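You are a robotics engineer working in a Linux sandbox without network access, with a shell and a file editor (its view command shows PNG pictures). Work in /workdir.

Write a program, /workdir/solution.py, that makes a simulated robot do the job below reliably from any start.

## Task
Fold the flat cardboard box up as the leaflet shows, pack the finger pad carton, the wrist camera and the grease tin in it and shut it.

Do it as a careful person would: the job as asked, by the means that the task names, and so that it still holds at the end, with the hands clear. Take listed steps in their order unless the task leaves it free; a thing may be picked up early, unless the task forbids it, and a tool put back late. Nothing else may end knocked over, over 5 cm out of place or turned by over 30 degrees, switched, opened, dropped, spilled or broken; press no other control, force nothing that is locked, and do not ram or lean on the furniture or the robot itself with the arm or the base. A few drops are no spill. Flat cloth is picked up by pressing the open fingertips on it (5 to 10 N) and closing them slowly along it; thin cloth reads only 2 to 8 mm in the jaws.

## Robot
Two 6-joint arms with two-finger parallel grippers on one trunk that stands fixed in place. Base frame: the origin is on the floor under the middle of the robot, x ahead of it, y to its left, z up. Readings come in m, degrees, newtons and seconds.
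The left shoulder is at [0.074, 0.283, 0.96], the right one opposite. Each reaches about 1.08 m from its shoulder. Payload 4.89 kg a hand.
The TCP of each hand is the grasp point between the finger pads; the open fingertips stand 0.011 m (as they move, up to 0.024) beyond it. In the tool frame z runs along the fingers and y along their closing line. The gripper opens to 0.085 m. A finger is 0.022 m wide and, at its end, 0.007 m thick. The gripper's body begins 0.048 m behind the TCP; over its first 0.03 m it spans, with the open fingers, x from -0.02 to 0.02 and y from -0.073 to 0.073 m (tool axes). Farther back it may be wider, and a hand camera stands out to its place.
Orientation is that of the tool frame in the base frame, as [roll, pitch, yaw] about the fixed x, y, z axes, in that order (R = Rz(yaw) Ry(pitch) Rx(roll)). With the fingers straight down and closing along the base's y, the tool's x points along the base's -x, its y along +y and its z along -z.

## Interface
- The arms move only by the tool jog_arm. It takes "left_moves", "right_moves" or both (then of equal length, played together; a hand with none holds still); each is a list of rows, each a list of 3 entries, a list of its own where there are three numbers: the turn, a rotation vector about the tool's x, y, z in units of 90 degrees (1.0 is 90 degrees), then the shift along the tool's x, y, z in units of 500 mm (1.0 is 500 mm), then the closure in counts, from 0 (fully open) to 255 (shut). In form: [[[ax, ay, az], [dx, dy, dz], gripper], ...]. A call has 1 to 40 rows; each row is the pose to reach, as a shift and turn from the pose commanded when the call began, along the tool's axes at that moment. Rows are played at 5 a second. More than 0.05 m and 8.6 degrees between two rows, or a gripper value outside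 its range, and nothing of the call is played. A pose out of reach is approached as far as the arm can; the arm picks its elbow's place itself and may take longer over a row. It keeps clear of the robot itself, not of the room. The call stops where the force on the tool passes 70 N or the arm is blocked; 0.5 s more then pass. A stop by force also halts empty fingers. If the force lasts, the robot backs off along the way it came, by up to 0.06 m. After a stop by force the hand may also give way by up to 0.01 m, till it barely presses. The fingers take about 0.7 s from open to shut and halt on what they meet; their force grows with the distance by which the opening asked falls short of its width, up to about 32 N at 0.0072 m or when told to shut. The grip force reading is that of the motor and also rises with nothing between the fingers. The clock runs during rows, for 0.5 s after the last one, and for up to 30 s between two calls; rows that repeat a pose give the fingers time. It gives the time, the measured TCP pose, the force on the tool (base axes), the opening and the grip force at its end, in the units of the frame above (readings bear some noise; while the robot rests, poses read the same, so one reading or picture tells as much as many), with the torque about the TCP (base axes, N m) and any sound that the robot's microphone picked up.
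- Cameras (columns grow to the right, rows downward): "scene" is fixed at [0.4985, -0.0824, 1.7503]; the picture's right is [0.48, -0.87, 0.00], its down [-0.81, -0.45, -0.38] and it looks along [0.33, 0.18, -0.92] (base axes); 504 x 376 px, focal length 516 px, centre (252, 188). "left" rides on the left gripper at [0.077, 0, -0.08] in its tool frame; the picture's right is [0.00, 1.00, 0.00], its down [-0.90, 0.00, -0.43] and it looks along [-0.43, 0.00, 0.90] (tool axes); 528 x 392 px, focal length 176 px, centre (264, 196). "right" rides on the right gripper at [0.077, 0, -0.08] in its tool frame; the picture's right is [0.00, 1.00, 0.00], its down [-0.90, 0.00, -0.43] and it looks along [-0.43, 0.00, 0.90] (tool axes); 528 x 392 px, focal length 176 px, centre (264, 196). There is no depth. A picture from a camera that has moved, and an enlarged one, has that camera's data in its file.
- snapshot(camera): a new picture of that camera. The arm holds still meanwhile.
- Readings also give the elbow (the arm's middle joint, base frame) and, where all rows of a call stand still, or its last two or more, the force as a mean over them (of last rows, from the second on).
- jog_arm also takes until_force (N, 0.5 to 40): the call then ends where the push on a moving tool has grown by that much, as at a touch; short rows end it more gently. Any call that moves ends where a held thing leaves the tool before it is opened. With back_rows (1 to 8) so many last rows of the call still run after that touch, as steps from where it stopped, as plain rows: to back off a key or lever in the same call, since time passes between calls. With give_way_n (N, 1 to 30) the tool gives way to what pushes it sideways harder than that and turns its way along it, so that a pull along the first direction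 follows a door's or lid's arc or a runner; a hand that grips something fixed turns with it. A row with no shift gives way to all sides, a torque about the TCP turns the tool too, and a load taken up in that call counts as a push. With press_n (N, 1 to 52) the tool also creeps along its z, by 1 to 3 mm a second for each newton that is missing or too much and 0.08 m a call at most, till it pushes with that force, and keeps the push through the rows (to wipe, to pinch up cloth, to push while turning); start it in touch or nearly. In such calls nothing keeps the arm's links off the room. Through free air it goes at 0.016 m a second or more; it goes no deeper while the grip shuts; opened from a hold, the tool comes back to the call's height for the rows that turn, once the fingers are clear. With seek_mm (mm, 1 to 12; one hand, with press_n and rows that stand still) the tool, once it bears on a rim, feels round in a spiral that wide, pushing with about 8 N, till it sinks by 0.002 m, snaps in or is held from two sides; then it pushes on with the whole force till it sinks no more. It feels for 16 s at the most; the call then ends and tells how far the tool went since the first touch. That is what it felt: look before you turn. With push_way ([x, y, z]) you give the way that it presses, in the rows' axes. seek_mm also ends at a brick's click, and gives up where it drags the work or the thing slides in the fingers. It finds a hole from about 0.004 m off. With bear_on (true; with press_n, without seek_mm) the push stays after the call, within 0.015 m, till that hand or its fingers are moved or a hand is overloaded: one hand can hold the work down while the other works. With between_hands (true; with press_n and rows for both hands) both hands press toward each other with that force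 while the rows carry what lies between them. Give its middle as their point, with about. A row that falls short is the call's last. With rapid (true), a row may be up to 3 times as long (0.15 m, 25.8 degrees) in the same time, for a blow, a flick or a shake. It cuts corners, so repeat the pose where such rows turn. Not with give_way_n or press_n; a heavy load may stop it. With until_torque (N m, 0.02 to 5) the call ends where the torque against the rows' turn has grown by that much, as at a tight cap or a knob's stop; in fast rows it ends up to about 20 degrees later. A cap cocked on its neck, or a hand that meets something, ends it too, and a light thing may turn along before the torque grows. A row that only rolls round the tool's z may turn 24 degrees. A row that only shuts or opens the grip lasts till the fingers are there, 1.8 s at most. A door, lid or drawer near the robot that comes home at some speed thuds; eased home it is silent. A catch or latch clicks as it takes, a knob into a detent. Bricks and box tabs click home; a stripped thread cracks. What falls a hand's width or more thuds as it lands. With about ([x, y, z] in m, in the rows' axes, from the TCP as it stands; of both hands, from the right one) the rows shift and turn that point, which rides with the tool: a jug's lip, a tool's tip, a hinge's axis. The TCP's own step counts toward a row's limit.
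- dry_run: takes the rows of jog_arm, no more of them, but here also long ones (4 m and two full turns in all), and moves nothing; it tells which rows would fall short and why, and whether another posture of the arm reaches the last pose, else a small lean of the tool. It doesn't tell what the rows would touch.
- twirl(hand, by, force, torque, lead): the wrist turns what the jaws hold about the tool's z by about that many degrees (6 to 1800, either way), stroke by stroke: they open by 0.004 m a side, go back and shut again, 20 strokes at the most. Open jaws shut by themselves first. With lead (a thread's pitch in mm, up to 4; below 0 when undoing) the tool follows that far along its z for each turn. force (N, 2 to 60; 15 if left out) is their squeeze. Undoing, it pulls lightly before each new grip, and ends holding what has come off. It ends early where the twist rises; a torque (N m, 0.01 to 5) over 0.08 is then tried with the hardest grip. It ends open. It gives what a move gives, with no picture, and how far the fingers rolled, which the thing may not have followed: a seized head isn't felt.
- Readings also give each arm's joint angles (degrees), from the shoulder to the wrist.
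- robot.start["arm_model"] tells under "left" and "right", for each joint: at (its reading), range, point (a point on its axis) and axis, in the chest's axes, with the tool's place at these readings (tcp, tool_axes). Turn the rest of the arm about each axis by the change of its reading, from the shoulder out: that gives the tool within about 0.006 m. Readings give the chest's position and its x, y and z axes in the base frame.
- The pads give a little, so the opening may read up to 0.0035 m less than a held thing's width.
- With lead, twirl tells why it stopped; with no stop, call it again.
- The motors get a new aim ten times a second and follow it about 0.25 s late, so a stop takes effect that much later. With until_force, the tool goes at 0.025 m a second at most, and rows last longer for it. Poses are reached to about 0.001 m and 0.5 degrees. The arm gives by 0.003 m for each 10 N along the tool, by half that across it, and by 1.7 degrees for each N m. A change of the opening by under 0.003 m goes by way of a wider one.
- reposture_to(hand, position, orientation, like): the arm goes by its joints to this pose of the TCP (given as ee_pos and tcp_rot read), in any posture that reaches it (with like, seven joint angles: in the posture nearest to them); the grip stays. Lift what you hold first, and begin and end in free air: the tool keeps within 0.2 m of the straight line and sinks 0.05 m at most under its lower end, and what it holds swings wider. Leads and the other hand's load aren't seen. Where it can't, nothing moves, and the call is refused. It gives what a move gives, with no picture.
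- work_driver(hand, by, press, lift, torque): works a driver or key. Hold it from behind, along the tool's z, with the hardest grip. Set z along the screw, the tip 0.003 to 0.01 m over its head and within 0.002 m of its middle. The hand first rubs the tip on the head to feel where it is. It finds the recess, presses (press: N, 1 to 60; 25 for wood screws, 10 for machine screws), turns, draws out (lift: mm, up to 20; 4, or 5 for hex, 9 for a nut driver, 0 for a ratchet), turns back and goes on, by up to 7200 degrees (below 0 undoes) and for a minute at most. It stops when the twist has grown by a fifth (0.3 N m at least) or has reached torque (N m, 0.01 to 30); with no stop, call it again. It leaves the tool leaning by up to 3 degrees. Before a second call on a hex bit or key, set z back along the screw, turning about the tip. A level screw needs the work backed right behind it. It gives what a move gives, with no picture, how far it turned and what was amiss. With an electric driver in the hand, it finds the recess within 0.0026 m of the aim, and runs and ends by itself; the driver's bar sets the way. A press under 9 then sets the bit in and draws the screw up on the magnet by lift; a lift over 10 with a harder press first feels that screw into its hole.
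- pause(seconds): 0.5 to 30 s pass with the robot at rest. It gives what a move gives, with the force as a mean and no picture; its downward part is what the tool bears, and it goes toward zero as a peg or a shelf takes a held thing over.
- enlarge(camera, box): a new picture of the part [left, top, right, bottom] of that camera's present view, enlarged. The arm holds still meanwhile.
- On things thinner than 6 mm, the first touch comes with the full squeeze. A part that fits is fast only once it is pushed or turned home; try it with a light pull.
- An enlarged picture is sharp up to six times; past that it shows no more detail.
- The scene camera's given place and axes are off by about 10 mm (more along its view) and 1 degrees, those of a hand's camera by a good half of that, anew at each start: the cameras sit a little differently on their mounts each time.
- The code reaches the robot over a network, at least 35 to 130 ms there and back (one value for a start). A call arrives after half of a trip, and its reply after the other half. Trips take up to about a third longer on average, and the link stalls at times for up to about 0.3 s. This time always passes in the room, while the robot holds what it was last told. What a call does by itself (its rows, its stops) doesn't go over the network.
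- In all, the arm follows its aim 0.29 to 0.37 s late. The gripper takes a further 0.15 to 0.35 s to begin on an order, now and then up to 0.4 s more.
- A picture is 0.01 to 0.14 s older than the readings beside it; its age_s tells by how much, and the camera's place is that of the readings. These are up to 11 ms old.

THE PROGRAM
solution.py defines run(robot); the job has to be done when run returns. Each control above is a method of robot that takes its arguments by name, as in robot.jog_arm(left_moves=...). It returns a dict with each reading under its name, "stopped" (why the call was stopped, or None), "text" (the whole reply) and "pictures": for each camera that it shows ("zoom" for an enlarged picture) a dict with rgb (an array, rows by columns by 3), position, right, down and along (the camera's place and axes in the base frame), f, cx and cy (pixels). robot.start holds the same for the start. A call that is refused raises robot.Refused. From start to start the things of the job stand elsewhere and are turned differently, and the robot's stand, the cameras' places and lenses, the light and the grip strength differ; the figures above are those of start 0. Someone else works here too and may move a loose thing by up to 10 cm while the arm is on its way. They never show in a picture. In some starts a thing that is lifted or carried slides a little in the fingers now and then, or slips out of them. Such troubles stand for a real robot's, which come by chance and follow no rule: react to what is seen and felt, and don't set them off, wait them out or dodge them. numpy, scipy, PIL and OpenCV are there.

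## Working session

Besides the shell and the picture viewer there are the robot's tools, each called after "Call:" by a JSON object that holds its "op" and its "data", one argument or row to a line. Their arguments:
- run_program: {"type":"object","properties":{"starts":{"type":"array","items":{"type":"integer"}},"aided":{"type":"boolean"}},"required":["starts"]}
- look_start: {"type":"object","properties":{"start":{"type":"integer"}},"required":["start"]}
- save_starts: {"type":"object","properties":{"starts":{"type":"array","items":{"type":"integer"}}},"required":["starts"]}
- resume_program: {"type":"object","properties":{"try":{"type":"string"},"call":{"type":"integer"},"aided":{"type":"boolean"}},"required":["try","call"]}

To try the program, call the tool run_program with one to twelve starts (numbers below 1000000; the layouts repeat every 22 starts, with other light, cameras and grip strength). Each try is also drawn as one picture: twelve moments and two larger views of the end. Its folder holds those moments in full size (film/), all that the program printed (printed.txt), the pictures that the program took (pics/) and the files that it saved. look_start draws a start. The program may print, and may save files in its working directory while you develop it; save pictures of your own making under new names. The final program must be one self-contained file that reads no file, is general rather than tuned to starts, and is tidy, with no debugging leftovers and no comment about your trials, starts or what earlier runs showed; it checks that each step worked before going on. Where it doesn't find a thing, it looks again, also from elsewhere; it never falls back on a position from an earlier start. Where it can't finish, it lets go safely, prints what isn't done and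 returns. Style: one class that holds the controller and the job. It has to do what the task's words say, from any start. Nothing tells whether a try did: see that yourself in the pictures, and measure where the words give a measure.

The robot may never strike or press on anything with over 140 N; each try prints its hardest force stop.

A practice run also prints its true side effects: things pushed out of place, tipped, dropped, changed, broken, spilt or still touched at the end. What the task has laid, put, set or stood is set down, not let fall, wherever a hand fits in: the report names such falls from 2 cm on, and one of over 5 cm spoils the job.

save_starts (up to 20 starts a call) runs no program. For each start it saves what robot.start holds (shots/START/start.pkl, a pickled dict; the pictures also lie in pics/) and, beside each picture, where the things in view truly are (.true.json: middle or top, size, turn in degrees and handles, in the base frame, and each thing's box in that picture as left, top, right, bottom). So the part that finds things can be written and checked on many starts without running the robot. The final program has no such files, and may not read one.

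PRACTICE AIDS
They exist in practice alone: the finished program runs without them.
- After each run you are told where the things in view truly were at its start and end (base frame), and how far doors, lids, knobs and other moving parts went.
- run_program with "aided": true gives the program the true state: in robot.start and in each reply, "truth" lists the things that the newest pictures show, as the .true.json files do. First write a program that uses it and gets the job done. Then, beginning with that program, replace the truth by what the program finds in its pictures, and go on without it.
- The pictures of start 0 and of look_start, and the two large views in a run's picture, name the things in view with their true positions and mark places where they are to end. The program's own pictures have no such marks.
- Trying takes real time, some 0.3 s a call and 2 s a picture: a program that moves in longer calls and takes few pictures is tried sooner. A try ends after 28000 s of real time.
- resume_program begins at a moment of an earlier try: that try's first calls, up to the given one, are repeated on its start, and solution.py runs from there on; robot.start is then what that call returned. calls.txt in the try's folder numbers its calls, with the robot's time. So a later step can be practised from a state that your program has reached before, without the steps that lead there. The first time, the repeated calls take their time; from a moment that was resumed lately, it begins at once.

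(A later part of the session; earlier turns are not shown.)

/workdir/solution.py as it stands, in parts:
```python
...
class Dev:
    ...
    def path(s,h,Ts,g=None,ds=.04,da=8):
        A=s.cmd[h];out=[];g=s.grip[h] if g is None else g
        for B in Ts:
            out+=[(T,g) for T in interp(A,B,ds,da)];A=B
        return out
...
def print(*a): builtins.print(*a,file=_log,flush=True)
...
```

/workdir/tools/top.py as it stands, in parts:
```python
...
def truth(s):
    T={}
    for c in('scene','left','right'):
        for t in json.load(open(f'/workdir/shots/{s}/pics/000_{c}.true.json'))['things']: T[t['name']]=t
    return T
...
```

```bash
cd /workdir; for f in e4 e7 e9 e10 e11 e12; do echo "## $f"; cat dev/$f.py; done; for f in kin top lay mont; do echo "## $f"; cat tools/$f.py; done; cat tools/lg.sh
```

```text
## e4
def run(robot):
    d=Ops(robot);d.setB()
    for c in (40,80,120,160,200,220,240,255):
        d.go('right',[d.cmd['right']],c);print(c,d.last['right_opening'])
    RY=toolR(-Z,Y);Ry=toolR(-Z,-Y);RX=toolR(-Z,X);Rx=toolR(-Z,-X)
    d.hold('left',[.03,.0],rot(X,-15)@RY,40)
    d.lift('right',[-.0915,-.02,.0015],-X,.053,Rx)
    d.sweep('right',[-.0915,-.02,.0015],-X,.053,Rx,24,162)
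    d.travel('right',d.P([-.15,-.2,.15],Ry))
    d.travel('left',d.P([.1,.15,.15],RY))
    d.setB()
    d.hold('right',[-.03,.0],rot(X,15)@Ry,40)
    d.lift('left',[.0915,.02,.0015],X,.053,RX)
    d.sweep('left',[.0915,.02,.0015],X,.053,RX,24,162)
    d.travel('left',d.P([.1,.15,.15],RY))
    d.travel('right',d.P([-.15,-.2,.15],Ry))
    d.setB()
    d.hold('left',[0,.06],rot(X,-20)@RY,15)
    d.ear('right',-1,-1,rot(X,10)@Ry)
    d.ear('right',1,-1,rot(X,10)@Ry)
    d.travel('right',d.P([-.15,-.2,.15],Ry))
    d.travel('left',d.P([.0,.2,.15],RY))
    d.setB()
    d.hold('right',[0,-.05],rot(X,15)@Ry,15)
    d.ear('left',-1,1,rot(X,-10)@RY)
    d.ear('left',1,1,rot(X,-10)@RY)
    d.travel('left',d.P([.0,.3,.15],RY))
    d.travel('right',d.P([-.15,-.2,.15],Ry))
    d.setB()
## e7
def run(robot):
    d=Ops(robot);d.grip={'left':255,'right':255};d.setB()
    RY=toolR(-Z,Y);Ry=toolR(-Z,-Y);RX=toolR(-Z,X);Rx=toolR(-Z,-X)
    d.hold('left',[0,.04],rot(X,-20)@RY,30)
    for sx,R in((-1,Rx),(1,Rx)):
        R=rot(X,15)@R
        d.travel('right',d.P([sx*.13,-.05,.035],R,(0,0)),z=.09)
        d.go('right',[d.P([sx*.102,-.05,.035],R),d.P([sx*.13,-.05,.035],R)],ds=.004);print(d.angles('right'))
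    d.setB();d.all=1;d.lift('right',[-.07,-.0865,.0015],-Y,.111,Ry,amax=45,pre=.004)
    d.roll('right',Rx)
    d.travel('right',d.P([-.15,-.2,.15],Ry))
    d.travel('left',d.P([.0,.3,.15],RY))
    d.setB()
## e9
def snd(r): return [l for l in r['text'].split('\n') if not l.startswith(('left','right','chest','time'))]
def run(robot):
    d=Ops(robot);d.grip={'left':255,'right':d.cnt(.03)};d.setB();s=d;h='right'
    RY=toolR(-Z,Y);Ry=toolR(-Z,-Y);RX=toolR(-Z,X);Rx=toolR(-Z,-X)
    d.all=1
    R=rot(Y,-12)@Rx
    T=d.P([-.05,-.0833,.02],R,(0,0),.011)
    d.go(h,[T],ds=.01)
    d.go(h,[T]*3,d.cnt(.0095));print(d.last['right_opening'],d.last['right_grip_force'],d.angles(h))
    L=rot(Y,12)@rot(X,-15)@RY
    d.up('left',.07)
    d.go('left',[d.P([.045,-.081,.075],L)],ds=.02);d.sync('left')
    d.go('left',[d.P([.045,-.081,.05],L)],ds=.002,until_force=5);print(d.here('left'))
    for f in (20,35,50):
        r=d.play({'left':[(d.cmd['left'],255)]*8},press_n=f,bear_on=True,push_way=(L.T@-Z).tolist());print(f,d.here('left'),d.Fb('left'),d.Fb(h),d.angles(h),snd(r))
    r=d.go(h,[T]*3,255);print(d.last['right_opening'],d.angles(h),snd(r))
    r=d.go(h,[d.cmd[h]],d.cnt(.03));print(d.angles(h),snd(r));d.up('left',.1);d.up(h,.1)
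    d.travel('right',d.P([-.15,-.2,.15],Ry))
    d.travel('left',d.P([.0,.3,.15],RY))
    d.setB()
## e10
def run(robot):
    d=Ops(robot);d.grip={'left':255,'right':d.cnt(.03)};d.all=1;d.show=('lid','back wall');d.setB();s=d
    d.hold('right',[.03,.2],rot(X,20)@Ry,40)
    d.lift('left',[-.087,.24,.0015],-X,.045,Rx)
    d.sweep('left',[-.087,.24,.0015],-X,.045,Rx,24,172,r=.035)
    d.travel('left',d.P([0,.35,.15],RY));d.up('right')
    d.setB()
    d.hold('right',[-.03,.2],rot(X,20)@Ry,40)
    d.lift('left',[.087,.24,.0015],X,.045,RX)
    d.sweep('left',[.087,.24,.0015],X,.045,RX,24,172,r=.035)
    d.travel('left',d.P([0,.35,.15],RY));d.up('right')
    d.setB()
    d.hold('right',[0,.22],rot(X,20)@Ry,40)
    d.lift('left',[0.03,.3025,.0015],Y,.0445,RY)
    d.sweep('left',[0.03,.3025,.0015],Y,.0445,RY,24,90,r=.035)
    d.travel('left',d.P([0,.35,.15],RY));d.up('right')
    d.setB()
## e11
def run(robot):
    d=Ops(robot);d.grip={'left':255,'right':255};d.all=1;d.show=('lid','back');d.setB();s=d
    d.hold('right',[0,-.04],rot(X,25)@Ry,30)
    O=np.array([0,.0865,.0015]);h='left'
    R0=RX
    def at(e,lean,Rr,w=.003):
        H=O+rot(X,e)@np.array([0,Rr,0]);R=rot(X,lean)@R0
        return d.P(H-R[:,2]*.016,R,(0,0),w)
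    d.travel(h,d.P([0,.318,.022],R0,(0,0),.05),d.cnt(.05))
    d.play({h:[(d.P([0,.318-.0155*k/6,.02],R0,(0,0),.05-.047*k/6),d.cnt(.05-.05*k/6)) for k in range(1,7)]+[(at(.5,0,.216),255)]*4})
    print('grasp',d.last['left_opening'],d.here(h),d.Fb(h),d.angles(h))
    f=lambda e:at(e,np.interp(e,[0,30,100],[0,10,30]),np.interp(e,[0,20,100],[.216,.213,.212]))
    for lo,hi in((1,15),(15,35),(35,60),(60,85),(85,102)):
        d.go(h,[f(e) for e in np.linspace(lo,hi,8)]);print(hi,d.here(h),d.Fb(h),d.angles(h))
    d.go(h,[f(e) for e in np.linspace(102,55,12)]);print(d.Fb(h),d.angles(h))
    d.go(h,[d.cmd[h]],d.cnt(.05));print(d.angles(h))
    T=d.cmd[h].copy();T[:3,3]-=T[:3,2]*.06;d.go(h,[T])
    d.up('right');d.setB()
## e12
def run(robot):
    d=Ops(robot);d.grip={'left':d.cnt(.05),'right':255};d.all=1;d.show=('lid','back w');d.setB();s=d;h='left'
    RR=rot(X,35)@Ry
    d.travel('right',d.P([0,-.083,.075],RR),255,.09)
    d.go('right',[d.P([0,-.083,.05],RR)],ds=.002,until_force=4)
    d.play({'right':[(d.cmd['right'],255)]*5},press_n=10,bear_on=True,push_way=(RR.T@-Z).tolist());print('hold',d.here('right'),d.Fb('right'))
    R0=RX;sg=np.sign(R0[:,1]@Y)
    def f(y,z,lean,w=0): return (d.P([0,y,z],rot(X,-lean)@R0,(0,-sg*(w/2+.007)),w),d.cnt(w))
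    def rear(y,z,lean): return (d.P([0,y,z],rot(X,-lean)@R0,(0,sg*.0425),.085),0)
    def arc(th,r): return .0865-r*np.cos(np.radians(th))+.0015*np.sin(np.radians(th)),.0547+r*np.sin(np.radians(th))+.0015*np.cos(np.radians(th))
    d.go(h,[f(.3,.22,5)[0],f(.3,.07,5)[0]],255);d.sync(h)
    def p(e):
        t=np.radians(e);ov=.035;lean=np.interp(e,[25,55],[5,25]);l=np.radians(lean)
        return f(.0865+.214*np.cos(t)-ov*np.sin(l)*np.interp(e,[65,95],[1,0]),.214*np.sin(t)-ov*np.cos(l),lean)
    for lo,hi in((25,45),(45,65),(65,95)):
        d.play({h:[p(e) for e in np.linspace(lo,hi,10)]});print(hi,d.here(h),d.Fb(h),d.angles(h))
    d.play({h:[f(*arc(np.interp(k,[0,1],[86,80]),np.interp(k,[0,1],[.125,.074])),25,.085*k) for k in np.linspace(0,1,14)]});print('slid',d.Fb(h),d.angles(h))
    g=lambda th:f(*arc(th,np.interp(th,[45,80],[.08,.074])),np.interp(th,[36,80],[35,25]),.085)
    for lo,hi in((80,52),(52,36)):
        d.play({h:[g(t) for t in np.linspace(lo,hi,12)]});print(hi,d.here(h),d.Fb(h),d.angles(h))
    d.go('right',[d.P([0,-.14,.08],RR)]);print('let go',d.Fb(h),d.angles(h))
    d.go(h,[rear(.0885,.04,35)[0]],ds=.003);print('rear',d.Fb(h),d.angles(h))
    RR=rot(X,15)@Ry
    fl=lambda y,z:d.P([0,y,z],RR,(-.011,0))
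    d.go('right',[fl(-.12,.1)],ds=.01)
    for a in ((-.095,.088),(-.086,.076),(-.072,.062)):
        d.go('right',[fl(*a)],ds=.004);print('flap',a,d.Fb('right'),d.Fb(h),d.angles('right'))
    for lo,hi in((35,27),(27,20)):
        d.play({h:[rear(.0885,.04,l) for l in np.linspace(lo,hi,8)]});print('in',d.Fb('right'),d.Fb(h),d.angles('right'))
    d.go('right',[fl(-.09,.064),fl(-.09,.1),fl(-.055,.1)],ds=.01);print('free',d.Fb(h),d.angles('right'))
    d.go('right',[fl(-.06,.05)],ds=.003,until_force=15);print('press',d.here('right'),d.Fb('right'),d.angles('right'))
    T=d.cmd[h].copy();T[:3,3]-=T[:3,2]*.05;d.go(h,[T])
    d.up('left',.15);d.up('right',.15);d.upd(robot.pause(seconds=5))
    d.travel('right',d.P([-.15,-.2,.15],Ry));d.travel('left',d.P([.0,.3,.15],RY))
    d.setB()
## kin
import numpy as np
Z=np.array([0,0,1.])
def chain(h,T):
    sg=1 if h=='left' else -1;b=np.array([.06,.42*sg,.96]);z=T[...,:3,2];W=T[...,:3,3]-.242*z;d=W-b
    r=np.hypot(d[...,0],d[...,1]);phi=np.arctan2(d[...,1],d[...,0])+sg*np.arcsin(np.clip(.134/r,0,1))
    f=np.stack([np.cos(phi),np.sin(phi),0*phi],-1);m=sg*np.stack([np.sin(phi),-np.cos(phi),0*phi],-1)
    a=sg*np.cross(m,z);a/=np.linalg.norm(a,axis=-1,keepdims=True)
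    P=W-.1*a;u=((P-b)*f).sum(-1);v=(P-b)[...,2];D=np.hypot(u,v)
    q4=np.arccos(np.clip((D**2-.425**2-.392**2)/(2*.425*.392),-1,1))
    q2=np.arctan2(u,v)-np.arctan2(.392*np.sin(q4),.425+.392*np.cos(q4))
    E=b+.425*(np.sin(q2)[...,None]*f+np.cos(q2)[...,None]*Z)
    q7=np.degrees(np.arctan2((T[...,:3,1]*a).sum(-1),-(T[...,:3,0]*a).sum(-1)))
    return dict(b=b,f=f,m=m,a=a,W=W,P=P,E=E,D=D,q1=-sg*np.degrees(phi),q2=np.degrees(q2),q4=np.degrees(q4),q7=q7)
HAND=np.array([[0,0,.013,.013],[0,0,-.01,.018],[0,.018,-.036,.021],[0,-.018,-.036,.021],[0,.042,-.068,.024],[0,-.042,-.068,.024],[0,0,-.075,.03],[0,0,-.115,.043],[0,0,-.16,.043],[0,0,-.2,.046],[0,0,-.25,.056],[.08,0,-.088,.029],[.05,0,-.11,.022]])
def balls(h,T):
    c=chain(h,T);H=HAND[:,:3]@T[:3,:3].T+T[:3,3];P,W,E,m,b=[c[k] for k in'PWEmb'];K=P-.127*m;E0=E+.007*m
    A=[P,(P+W)/2,(P+K)/2]+[K+(E0-K)*t for t in np.linspace(0,1,7)]+[b+.138*m+(E-b)*t for t in np.linspace(0,1,6)]
    return np.r_[H,A],np.r_[HAND[:,3],.058,.046,.046,.058,[.046]*5,.065,[.068]*6]
## top
import json,pickle,numpy as np,cv2
def topview(p,B,x0,x1,y0,y1,res,z=.743):
    xs=np.arange(x0,x1,res);ys=np.arange(y1,y0,-res);gx,gy=np.meshgrid(xs,ys)
    P=np.stack([gx,gy,0*gx],-1)@B[:3,:3].T+B[:3,3];P[...,2]=z
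    D=P-np.array(p['position']);w=D@np.array(p['along'])
    u=D@np.array(p['right'])/w*p['f']+p['cx'];v=D@np.array(p['down'])/w*p['f']+p['cy']
    return cv2.remap(p['rgb'],(u-.5).astype('f4'),(v-.5).astype('f4'),cv2.INTER_CUBIC)
def truth(s):
    T={}
    for c in('scene','left','right'):
        for t in json.load(open(f'/workdir/shots/{s}/pics/000_{c}.true.json'))['things']: T[t['name']]=t
    return T
if __name__=='__main__':
    ims=[]
    for s in range(20):
        st=pickle.load(open(f'shots/{s}/start.pkl','rb'))
        im=topview(st['pictures']['scene'],np.eye(4),-.05,1.3,-.85,.75,.004).copy()
        f=lambda x,y:(int((x+.05)/.004),int((.75-y)/.004))
        for y in(.42,-.42):
            cv2.circle(im,f(.06,y),4,(255,0,0),-1);cv2.circle(im,f(.06,y),int(.92/.004),(255,255,0),1)
        cv2.circle(im,f(0,0),4,(255,0,255),-1)
        im=np.ascontiguousarray(np.rot90(im));cv2.putText(im,str(s),(5,20),0,.7,(255,255,255),2);ims.append(im)
    cv2.imwrite('/tmp/a.png',np.vstack([np.hstack(ims[i*5:i*5+5]) for i in range(4)])[...,::-1])
## lay
import sys;sys.path.insert(0,'tools')
from top import *
ims=[]
ss=[int(a) for a in sys.argv[1:]]
for s in ss:
    st=pickle.load(open(f'shots/{s}/start.pkl','rb'));res=.003
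    im=topview(st['pictures']['scene'],np.eye(4),-.05,1.4,-.75,.7,res).copy()
    f=lambda x,y:(int((x+.05)/res),int((.7-y)/res))
    for y in(.42,-.42):
        cv2.circle(im,f(.06,y),4,(255,0,0),-1);cv2.circle(im,f(.06,y),int(.92/res),(255,255,0),1)
    for n,t in truth(s).items():
        if 'centre' in t and 'size' in t:
            b=cv2.boxPoints(((t['centre'][0],t['centre'][1]),tuple(t['size'][:2]),t.get('yaw',0)))
            cv2.polylines(im,[np.array([f(*p) for p in b])],True,(255,0,255),1)
    im=np.ascontiguousarray(np.rot90(im));cv2.putText(im,str(s),(5,20),0,.7,(255,255,255),2);ims.append(im)
while len(ims)%4: ims.append(ims[0]*0)
cv2.imwrite('/tmp/a.png',np.vstack([np.hstack(ims[i:i+4]) for i in range(0,len(ims),4)])[...,::-1])
## mont
import sys
from PIL import Image
out=sys.argv[1]; cols=int(sys.argv[2]); sc=float(sys.argv[3])
ims=[Image.open(f).convert('RGB') for f in sys.argv[4:]]
w=int(max(i.size[0] for i in ims)*sc);h=int(max(i.size[1] for i in ims)*sc)
rows=(len(ims)+cols-1)//cols
W=Image.new('RGB',(w*cols,h*rows))
for k,i in enumerate(ims): W.paste(i.resize((int(i.size[0]*sc),int(i.size[1]*sc)),Image.LANCZOS),((k%cols)*w,(k//cols)*h))
W.save(out)
d=$(ls -d /workdir/runs/* | tail -1); echo $d; grep -v 'as was asked' $d/log.txt | sed "s/'//g; s/left /L/g; s/right /R/g; s/front ear/fe/g; s/back ear/be/g; s/ wall//g; s/lid wing/wing/g; s/: /:/g; s/  */ /g" | cut -c1-${1:-260}; tail -1 $d/calls.txt
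```

```bash
cd /workdir; ls shots shots/0 shots/0/pics runs | head -80; cat shots/0/pics/*scene*.true.json | head -c 5000
```

```text
runs:
002_start0
003_start14
004_start10
005_start10
006_start10
007_start17
008_start17
009_start17
010_start17
011_start17
012_start17
013_start17
014_start17
015_start17
016_start17
017_start17
018_start17
019_start17
020_start17
021_start17
022_start17
023_start17
024_start17
025_start17
026_start17
027_start17
028_start17

shots:
0
1
10
11
12
13
14
15
16
17
18
19
2
3
4
5
6
7
8
9

shots/0:
pics
start.pkl

shots/0/pics:
000_left.json
000_left.png
000_left.true.json
000_right.json
000_right.png
000_right.true.json
000_scene.json
000_scene.png
000_scene.true.json
{"time_s": 0.0, "things": [{"name": "flat cardboard box", "centre": [0.761, 0.127, 0.741], "size": [0.183, 0.173, 0.003], "yaw": 29.0, "tilt": 0, "foot_top_z": [0.74, 0.743], "box": [189, 185, 275, 270]}, {"name": "finger pad carton", "centre": [1.01, 0.1, 0.75], "size": [0.07, 0.044, 0.02], "yaw": 165.0, "tilt": 0, "foot_top_z": [0.74, 0.76], "box": [283, 119, 319, 155]}, {"name": "flat cardboard box inside", "top": [0.761, 0.128, 0.743], "size": [0.156, 0.136], "yaw": 29.0}, {"name": "wrist camera", "centre": [1.053, -0.234, 0.749], "size": [0.052, 0.03, 0.019], "yaw": -40.0, "tilt": 0, "foot_top_z": [0.74, 0.759], "box": [436, 179, 466, 201]}, {"name": "grease tin", "centre": [0.874, -0.104, 0.749], "size": [0.046, 0.046, 0.019], "yaw": -3.0, "tilt": 0, "foot_top_z": [0.74, 0.759], "box": [347, 220, 371, 244]}, {"name": "flat cardboard box lid", "centre": [0.653, 0.32, 0.741], "moves": "turns", "axis": [0.87, 0.49, 0.0], "pivot": [0.693, 0.249, 0.741], "now": 0.0, "shut_open": [90.0, 0.0], "box": [82, 186, 168, 267]}, {"name": "flat cardboard box lid flap", "centre": [0.602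, 0.41, 0.741], "handles": [[0.594, 0.423, 0.741]], "moves": "turns", "axis": [0.87, 0.49, 0.0], "pivot": [0.613, 0.39, 0.741], "now": 0.0, "shut_open": [90.0, 0.0], "box": [61, 189, 92, 264]}, {"name": "flat cardboard box left lid wing", "centre": [0.557, 0.27, 0.741], "handles": [[0.537, 0.272, 0.741]], "moves": "turns", "axis": [-0.49, 0.87, 0.0], "pivot": [0.577, 0.277, 0.741], "now": 0.0, "shut_open": [90.0, 0.0], "box": [85, 267, 160, 289]}, {"name": "flat cardboard box right lid wing", "centre": [0.745, 0.376, 0.741], "handles": [[0.753, 0.394, 0.741]], "moves": "turns", "axis": [0.49, -0.87, 0.0], "pivot": [0.728, 0.363, 0.741], "now": 0.0, "shut_open": [90.0, 0.0], "box": [96, 168, 166, 187]}, {"name": "flat cardboard box back wall", "centre": [0.706, 0.226, 0.741], "moves": "turns", "axis": [0.87, 0.49, 0.0], "pivot": [0.719, 0.202, 0.741], "now": -0.0, "shut_open": [90.0, 0.0], "box": [162, 185, 193, 269]}, {"name": "flat cardboard box left back ear", "centre": [0.603, 0.167, 0.741], "handles": [[0.601, 0.192, 0.741]], "moves": "turns", "axis": [0.87, 0.49, 0.0], "pivot": [0.617, 0.141, 0.741], "now": 0.0, "shut_open": [90.0, 0.0], "box": [159, 271, 191, 295]}, {"name": "flat cardboard box right back ear", "centre": [0.809, 0.283, 0.741], "handles": [[0.794, 0.301, 0.741]], "moves": "turns", "axis": [0.87, 0.49, 0.0], "pivot": [0.824, 0.258, 0.741], "now": 0.0, "shut_open": [90.0, 0.0], "box": [167, 163, 196, 184]}, {"name": "flat cardboard box left front ear", "centre": [0.714, -0.029, 0.741], "handles": [[0.734, -0.044, 0.741]], "moves": "turns", "axis": [-0.87, -0.49, 0.0], "pivot": [0.699, -0.004, 0.741], "now": -0.0, "shut_open": [90.0, 0.0], "box": [274, 271, 304, 295]}, {"name": "flat cardboard box left side", "centre": [0.659, 0.069, 0.741], "moves": "turns",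 "axis": [-0.49, 0.87, 0.0], "pivot": [0.682, 0.082, 0.741], "now": 0.0, "shut_open": [90.0, 0.0], "box": [189, 269, 275, 296]}, {"name": "flat cardboard box inner wall", "centre": [0.846, -0.023, 0.741], "handles": [[0.855, -0.039, 0.741]], "moves": "turns", "axis": [-0.87, -0.49, 0.0], "pivot": [0.833, 0.0, 0.741], "now": -0.0, "shut_open": [90.0, 0.0], "box": [302, 186, 332, 268]}, {"name": "flat cardboard box right side", "centre": [0.864, 0.185, 0.741], "moves": "turns", "axis": [0.49, -0.87, 0.0], "pivot": [0.841, 0.172, 0.741], "now": 0.0, "shut_open": [90.0, 0.0], "box": [195, 162, 273, 185]}]}
```

View /workdir/start0/pics/000_scene.png

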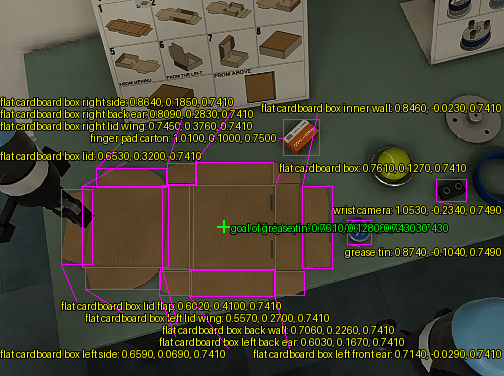

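```bash
cd /workdir; python tools/lay.py 0 1 2 3 4 5 6 7 8 9 10 11; cp /tmp/a.png /tmp/a1.png; python tools/lay.py 12 13 14 15 16 17 18 19; cp /tmp/a.png /tmp/a2.png
```

```text
(no output)
```

View /tmp/a1.png

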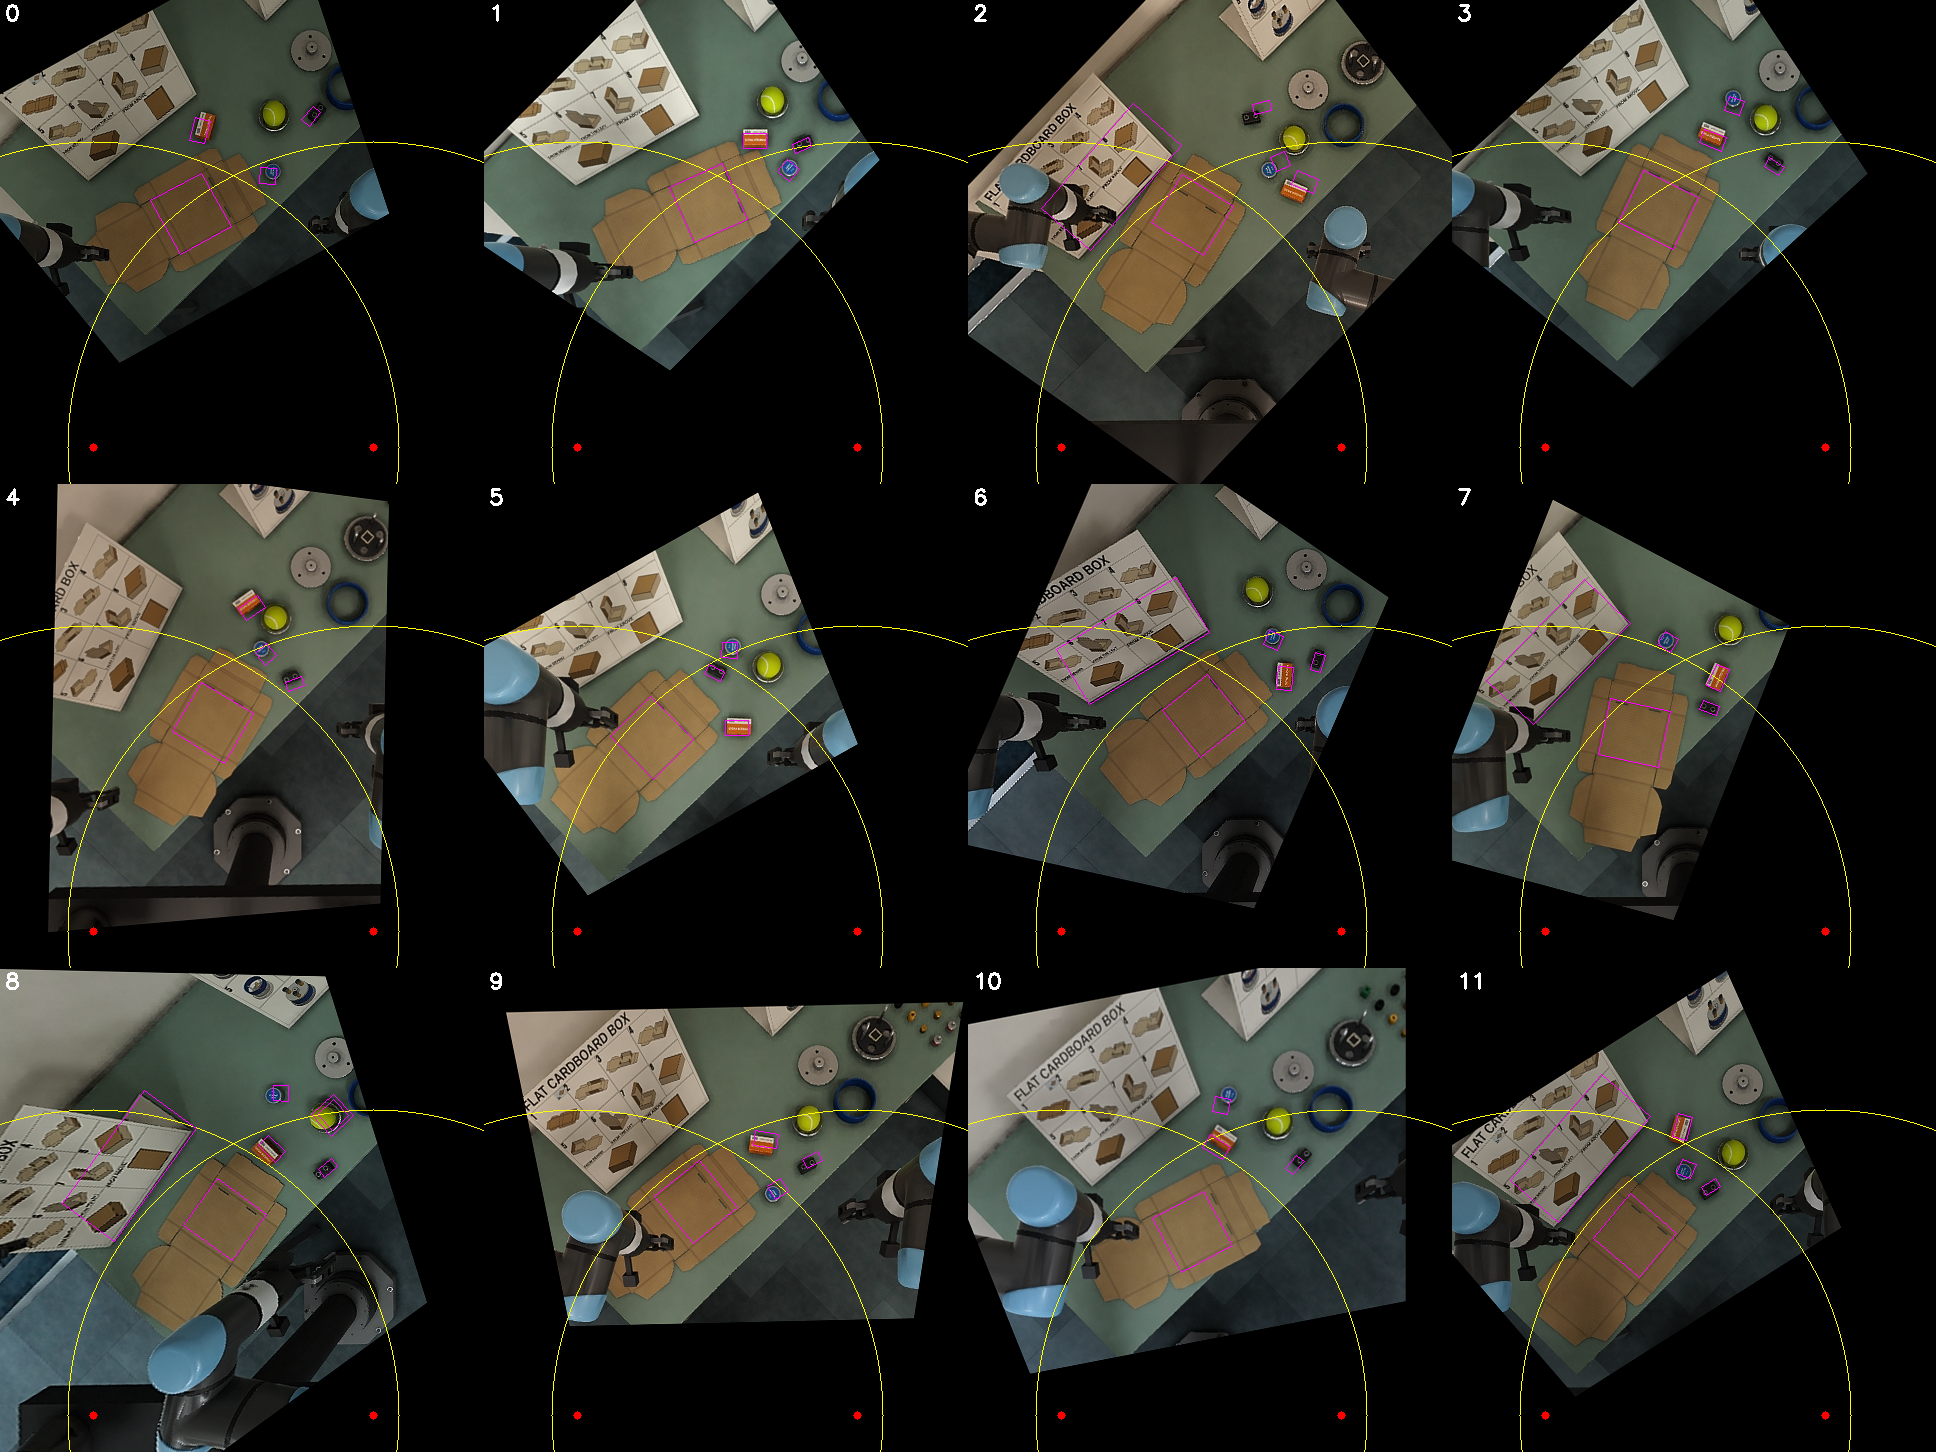

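View /tmp/a2.png

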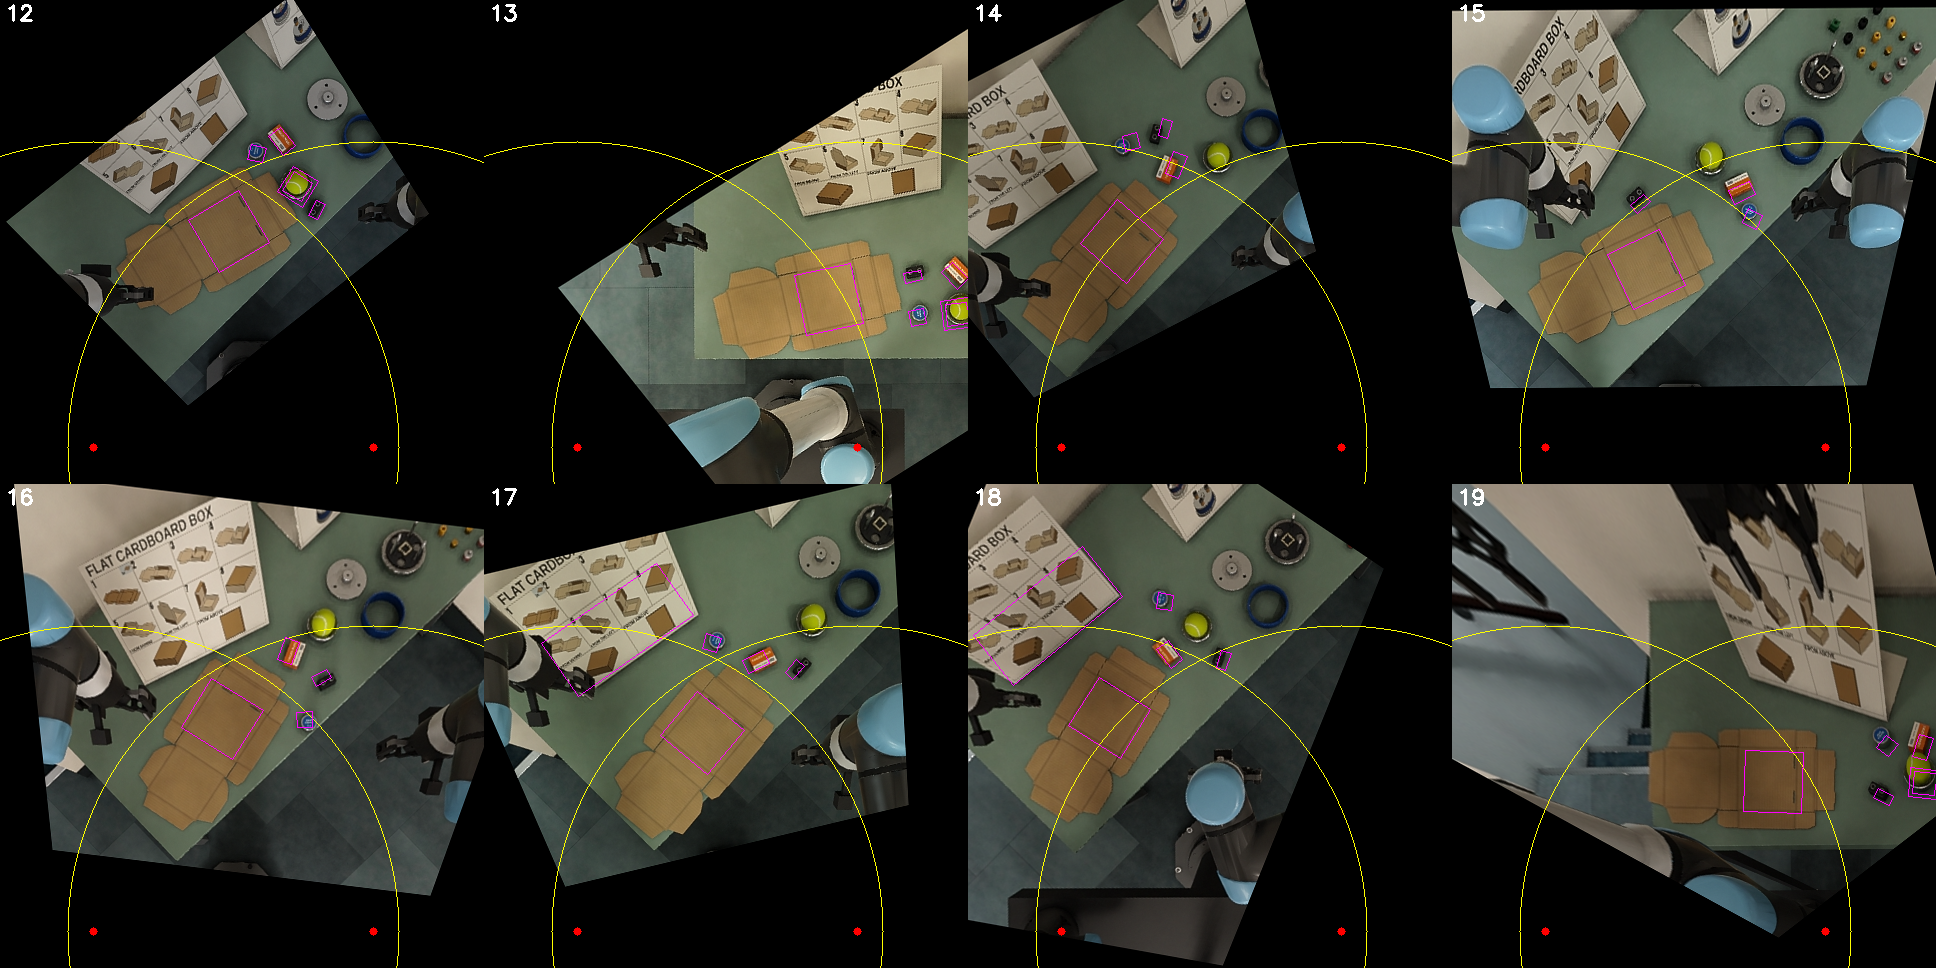

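```bash
cd /workdir
cat > /tmp/c.py <<'E'
import sys;sys.path.insert(0,'tools')
from top import *
W=np.zeros((4*260,5*380,3),'u1')
for s in range(20):
    st=pickle.load(open(f'shots/{s}/start.pkl','rb'))
    im=np.zeros((260,380,3),'u1')
    for c in ('scene',):
        p=st['pictures'][c];rgb=cv2.GaussianBlur(p['rgb'].astype('f4'),(0,0),1)
        a=np.log((rgb[...,0]+2)/(rgb[...,1]+2));b=np.log((rgb[...,2]+2)/(rgb[...,1]+2))
        u=np.clip((a+.7)*200,0,379).astype(int);v=np.clip((.4-b)*160,0,259).astype(int)
        im[v,u]=np.clip(rgb*1.5,0,255)
    cv2.line(im,(140,0),(140,260),(90,90,90));cv2.line(im,(0,64),(380,64),(90,90,90))
    cv2.putText(im,str(s),(5,20),0,.7,(255,255,255),2)
    W[s//5*260:s//5*260+260,s%5*380:s%5*380+380]=im
    T=truth(s);b=T['flat cardboard box'];out=[]
    for c in ('scene','left','right'):
        p=st['pictures'][c];rgb=cv2.GaussianBlur(p['rgb'].astype('f4'),(0,0),1).reshape(-1,3)
        a=np.log((rgb[:,0]+2)/(rgb[:,1]+2));bb=np.log((rgb[:,2]+2)/(rgb[:,1]+2));ok=rgb[:,1]>35
        card=ok&(a>.15)&(bb<-.35);tab=ok&(a<0)&(bb<-.03)&(a+bb<-.15)
        f=lambda m:'%5.2f %5.2f %3d'%(np.median(a[m]),np.median(bb[m]),np.median(rgb[m,1])) if m.sum()>200 else ' '*15
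        out.append(f(card)+' /'+f(tab))
    print('%2d'%s,' | '.join(out))
cv2.imwrite('/tmp/a.png',W[...,::-1])
print({k:v for k,v in st['pictures']['left'].items() if k!='rgb'});print(st.keys())
for s in (2,6,7,8,11,17,18):
    print(s,[(n,t) for n,t in truth(s).items() if 'leaf' in n])
E
python /tmp/c.py
```

```text
 0  0.27 -0.52  68 /-0.16 -0.21  67 |  0.28 -0.52  97 /-0.11 -0.08  84 |  0.20 -0.46 115 /-0.15 -0.15 108
 1  0.21 -0.43 112 /-0.19 -0.15 105 |  0.19 -0.43 110 /-0.18 -0.15 108 |  0.18 -0.43 119 /-0.18 -0.15 110
 2  0.29 -0.55  95 /-0.05 -0.24  87 |  0.29 -0.56  94 /-0.08 -0.25  91 |  0.27 -0.48 142 /-0.08 -0.10 101
 3  0.23 -0.45  94 /-0.19 -0.16  90 |  0.24 -0.49  69 /-0.18 -0.19  65 |  0.20 -0.46 111 /-0.16 -0.16 105
 4  0.28 -0.50  99 /-0.08 -0.22  89 |  0.24 -0.49 101 /-0.13 -0.20  89 |  0.27 -0.46 121 /-0.07 -0.18 112
 5  0.23 -0.48 113 /-0.11 -0.18 111 |  0.22 -0.46 115 /-0.11 -0.16 123 |  0.22 -0.40 139 /-0.10 -0.14 138
 6  0.27 -0.44  79 /-0.15 -0.15  75 |  0.29 -0.45  73 /-0.11 -0.15  69 |  0.21 -0.41  98 /-0.16 -0.11 101
 7  0.25 -0.50  88 /-0.14 -0.21  86 |  0.28 -0.51  88 /-0.11 -0.21  90 |  0.22 -0.43 145 /-0.12 -0.10 106
 8  0.20 -0.43  92 /-0.22 -0.15  88 |  0.19 -0.42  75 /-0.24 -0.12  72 |  0.18 -0.43 114 /-0.18 -0.14 106
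 9  0.28 -0.49  94 /-0.11 -0.20  90 |  0.26 -0.49 102 /-0.11 -0.18 102 |  0.24 -0.48 108 /-0.11 -0.09  82
10  0.19 -0.39 104 /-0.19 -0.11  94 |  0.18 -0.38 102 /-0.20 -0.09  98 |  0.17 -0.37 126 /-0.17 -0.10 117
11  0.26 -0.46  73 /-0.16 -0.16  75 |  0.27 -0.47  81 /-0.14 -0.17  89 |  0.23 -0.43 115 /-0.13 -0.14 106
12  0.24 -0.43  87 /-0.16 -0.14  80 |  0.25 -0.44  94 /-0.14 -0.15  86 |  0.21 -0.44 120 /-0.13 -0.14 114
13  0.23 -0.54 128 /-0.10 -0.25 111 |  0.24 -0.56 113 /-0.10 -0.22 112 |  0.21 -0.45 164 /-0.11 -0.18 122
14  0.28 -0.50  73 /-0.15 -0.20  78 |  0.27 -0.50 101 /-0.12 -0.18  93 |  0.24 -0.51 109 /-0.13 -0.06  77
15  0.20 -0.46 107 /-0.16 -0.17 106 |  0.20 -0.46 100 /-0.17 -0.17 102 |  0.19 -0.38 129 /-0.14 -0.13 127
16  0.27 -0.50 100 /-0.11 -0.20  89 |  0.32 -0.58  87 /-0.06 -0.26  75 |  0.24 -0.51 109 /-0.11 -0.08  73
17  0.21 -0.53 110 /-0.16 -0.23  80 |  0.26 -0.54 105 /-0.11 -0.25  84 |  0.17 -0.42 162 /-0.17 -0.05 109
18  0.30 -0.51  82 /-0.12 -0.21  81 |  0.32 -0.53  64 /-0.11 -0.21  76 |  0.23 -0.50 109 /-0.13 -0.05  77
19  0.31 -0.52  70 /-0.11 -0.22  68 |  0.27 -0.50  85 /-0.13 -0.21  83 |  0.22 -0.48  86 /-0.17 -0.19  86
{'position': array([ 0.5431, -0.0424,  1.0825]), 'right': array([1.1e-03, 1.0e+00, 1.0e-04]), 'down': array([ 0.9024, -0.001 ,  0.4309]), 'along': array([ 4.309e-01, -4.000e-04, -9.024e-01]), 'f': 175.5, 'cx': 264.0, 'cy': 196.0, 'age_s': 0.025}
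dict_keys(['stopped', 'text', 'time', 'left_ee_pos', 'left_tcp_rot', 'left_ft_force', 'left_ft_torque', 'left_opening', 'left_grip_force', 'left_joint angles', 'left_elbow', 'right_ee_pos', 'right_tcp_rot', 'right_ft_force', 'right_ft_torque', 'right_opening', 'right_grip_force', 'right_joint angles', 'right_elbow', 'chest position', 'chest axes', 'pictures', 'arm_model'])
2 [('box leaflet', {'name': 'box leaflet', 'centre': [0.871, 0.269, 0.873], 'size': [0.42, 0.193, 0.265], 'yaw': -41.0, 'tilt': 0, 'foot_top_z': [0.74, 1.005], 'box': [431, 223, 528, 355]})]
6 [('box leaflet', {'name': 'box leaflet', 'centre': [0.931, 0.206, 0.873], 'size': [0.42, 0.193, 0.265], 'yaw': -59.0, 'tilt': 0, 'foot_top_z': [0.74, 1.005], 'box': [389, 214, 528, 392]})]
7 [('box leaflet', {'name': 'box leaflet', 'centre': [0.898, 0.38, 0.873], 'size': [0.42, 0.193, 0.265], 'yaw': -44.0, 'tilt': 0, 'foot_top_z': [0.74, 1.005], 'box': [417, 219, 528, 361]})]
8 [('box leaflet', {'name': 'box leaflet', 'centre': [0.808, 0.312, 0.873], 'size': [0.42, 0.193, 0.265], 'yaw': -36.0, 'tilt': 0, 'foot_top_z': [0.74, 1.005], 'box': [461, 202, 528, 294]})]
11 [('box leaflet', {'name': 'box leaflet', 'centre': [0.86, 0.315, 0.873], 'size': [0.42, 0.193, 0.265], 'yaw': -41.0, 'tilt': 0, 'foot_top_z': [0.74, 1.005], 'box': [399, 204, 528, 366]})]
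17 [('box leaflet', {'name': 'box leaflet', 'centre': [0.965, 0.3, 0.873], 'size': [0.42, 0.193, 0.265], 'yaw': -55.0, 'tilt': 0, 'foot_top_z': [0.74, 1.005], 'box': [348, 234, 528, 392]})]
18 [('box leaflet', {'name': 'box leaflet', 'centre': [1.006, 0.46, 0.873], 'size': [0.42, 0.193, 0.265], 'yaw': -51.0, 'tilt': 0, 'foot_top_z': [0.74, 1.005], 'box': [405, 242, 528, 392]})]
```

View /tmp/a.png

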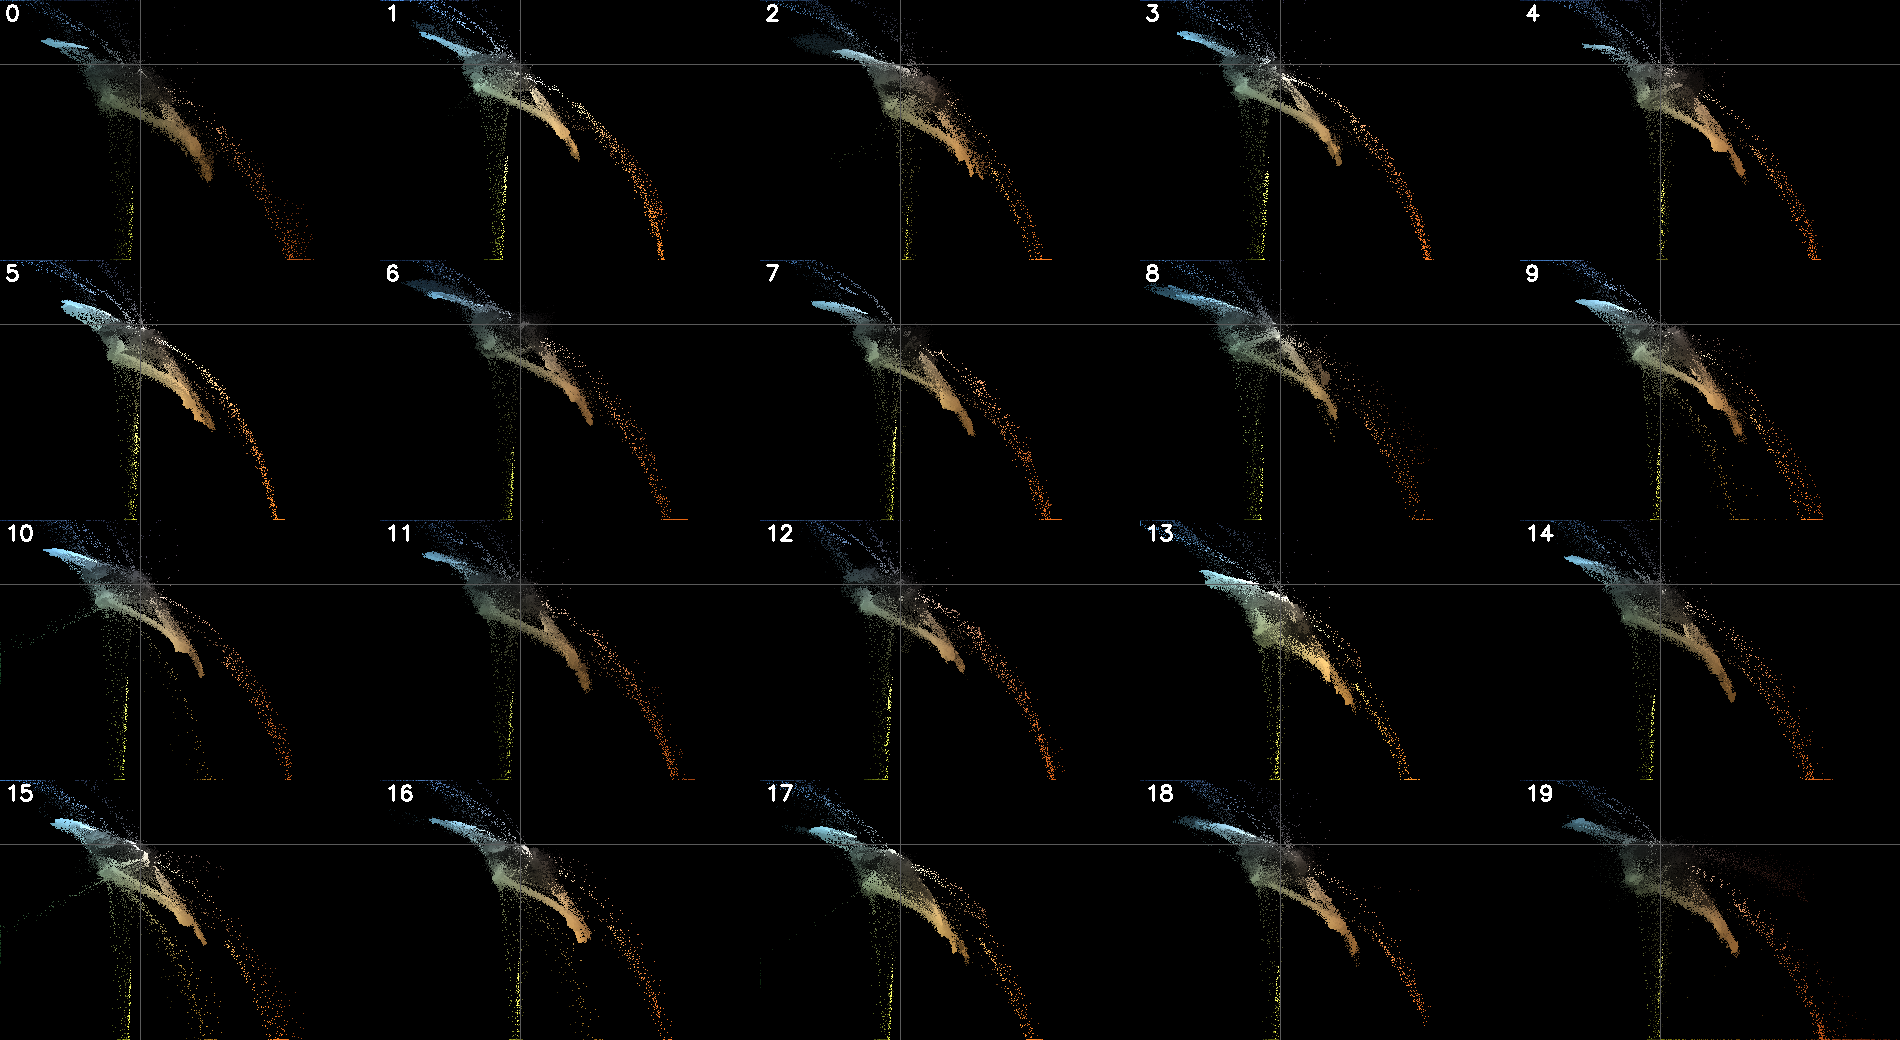

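```bash
cd /workdir; cat > /tmp/c.py <<'E'
import sys;sys.path.insert(0,'tools')
from top import *
rows=[]
for s,c in ((13,'scene'),(19,'scene'),(2,'scene'),(13,'left'),(17,'right'),(16,'left')):
    p=pickle.load(open(f'shots/{s}/start.pkl','rb'))['pictures'][c];rgb=cv2.GaussianBlur(p['rgb'].astype('f4'),(0,0),1)
    L=np.log(rgb+4);w=(L[...,0]-L[...,2])/2;g=L[...,1]-(L[...,0]+L[...,2])/2
    cm=lambda x,lo,hi:cv2.applyColorMap(np.clip((x-lo)/(hi-lo)*255,0,255).astype('u1'),cv2.COLORMAP_TURBO)
    rows.append(cv2.resize(np.hstack([p['rgb'][...,::-1],cm(g,0,.2),cm(w,-.1,.5)]),(960,240),interpolation=cv2.INTER_AREA))
cv2.imwrite('/tmp/a.png',np.vstack([np.hstack(rows[i:i+2]) for i in (0,2,4)]))
E
python /tmp/c.py
```

```text
(no output)
```

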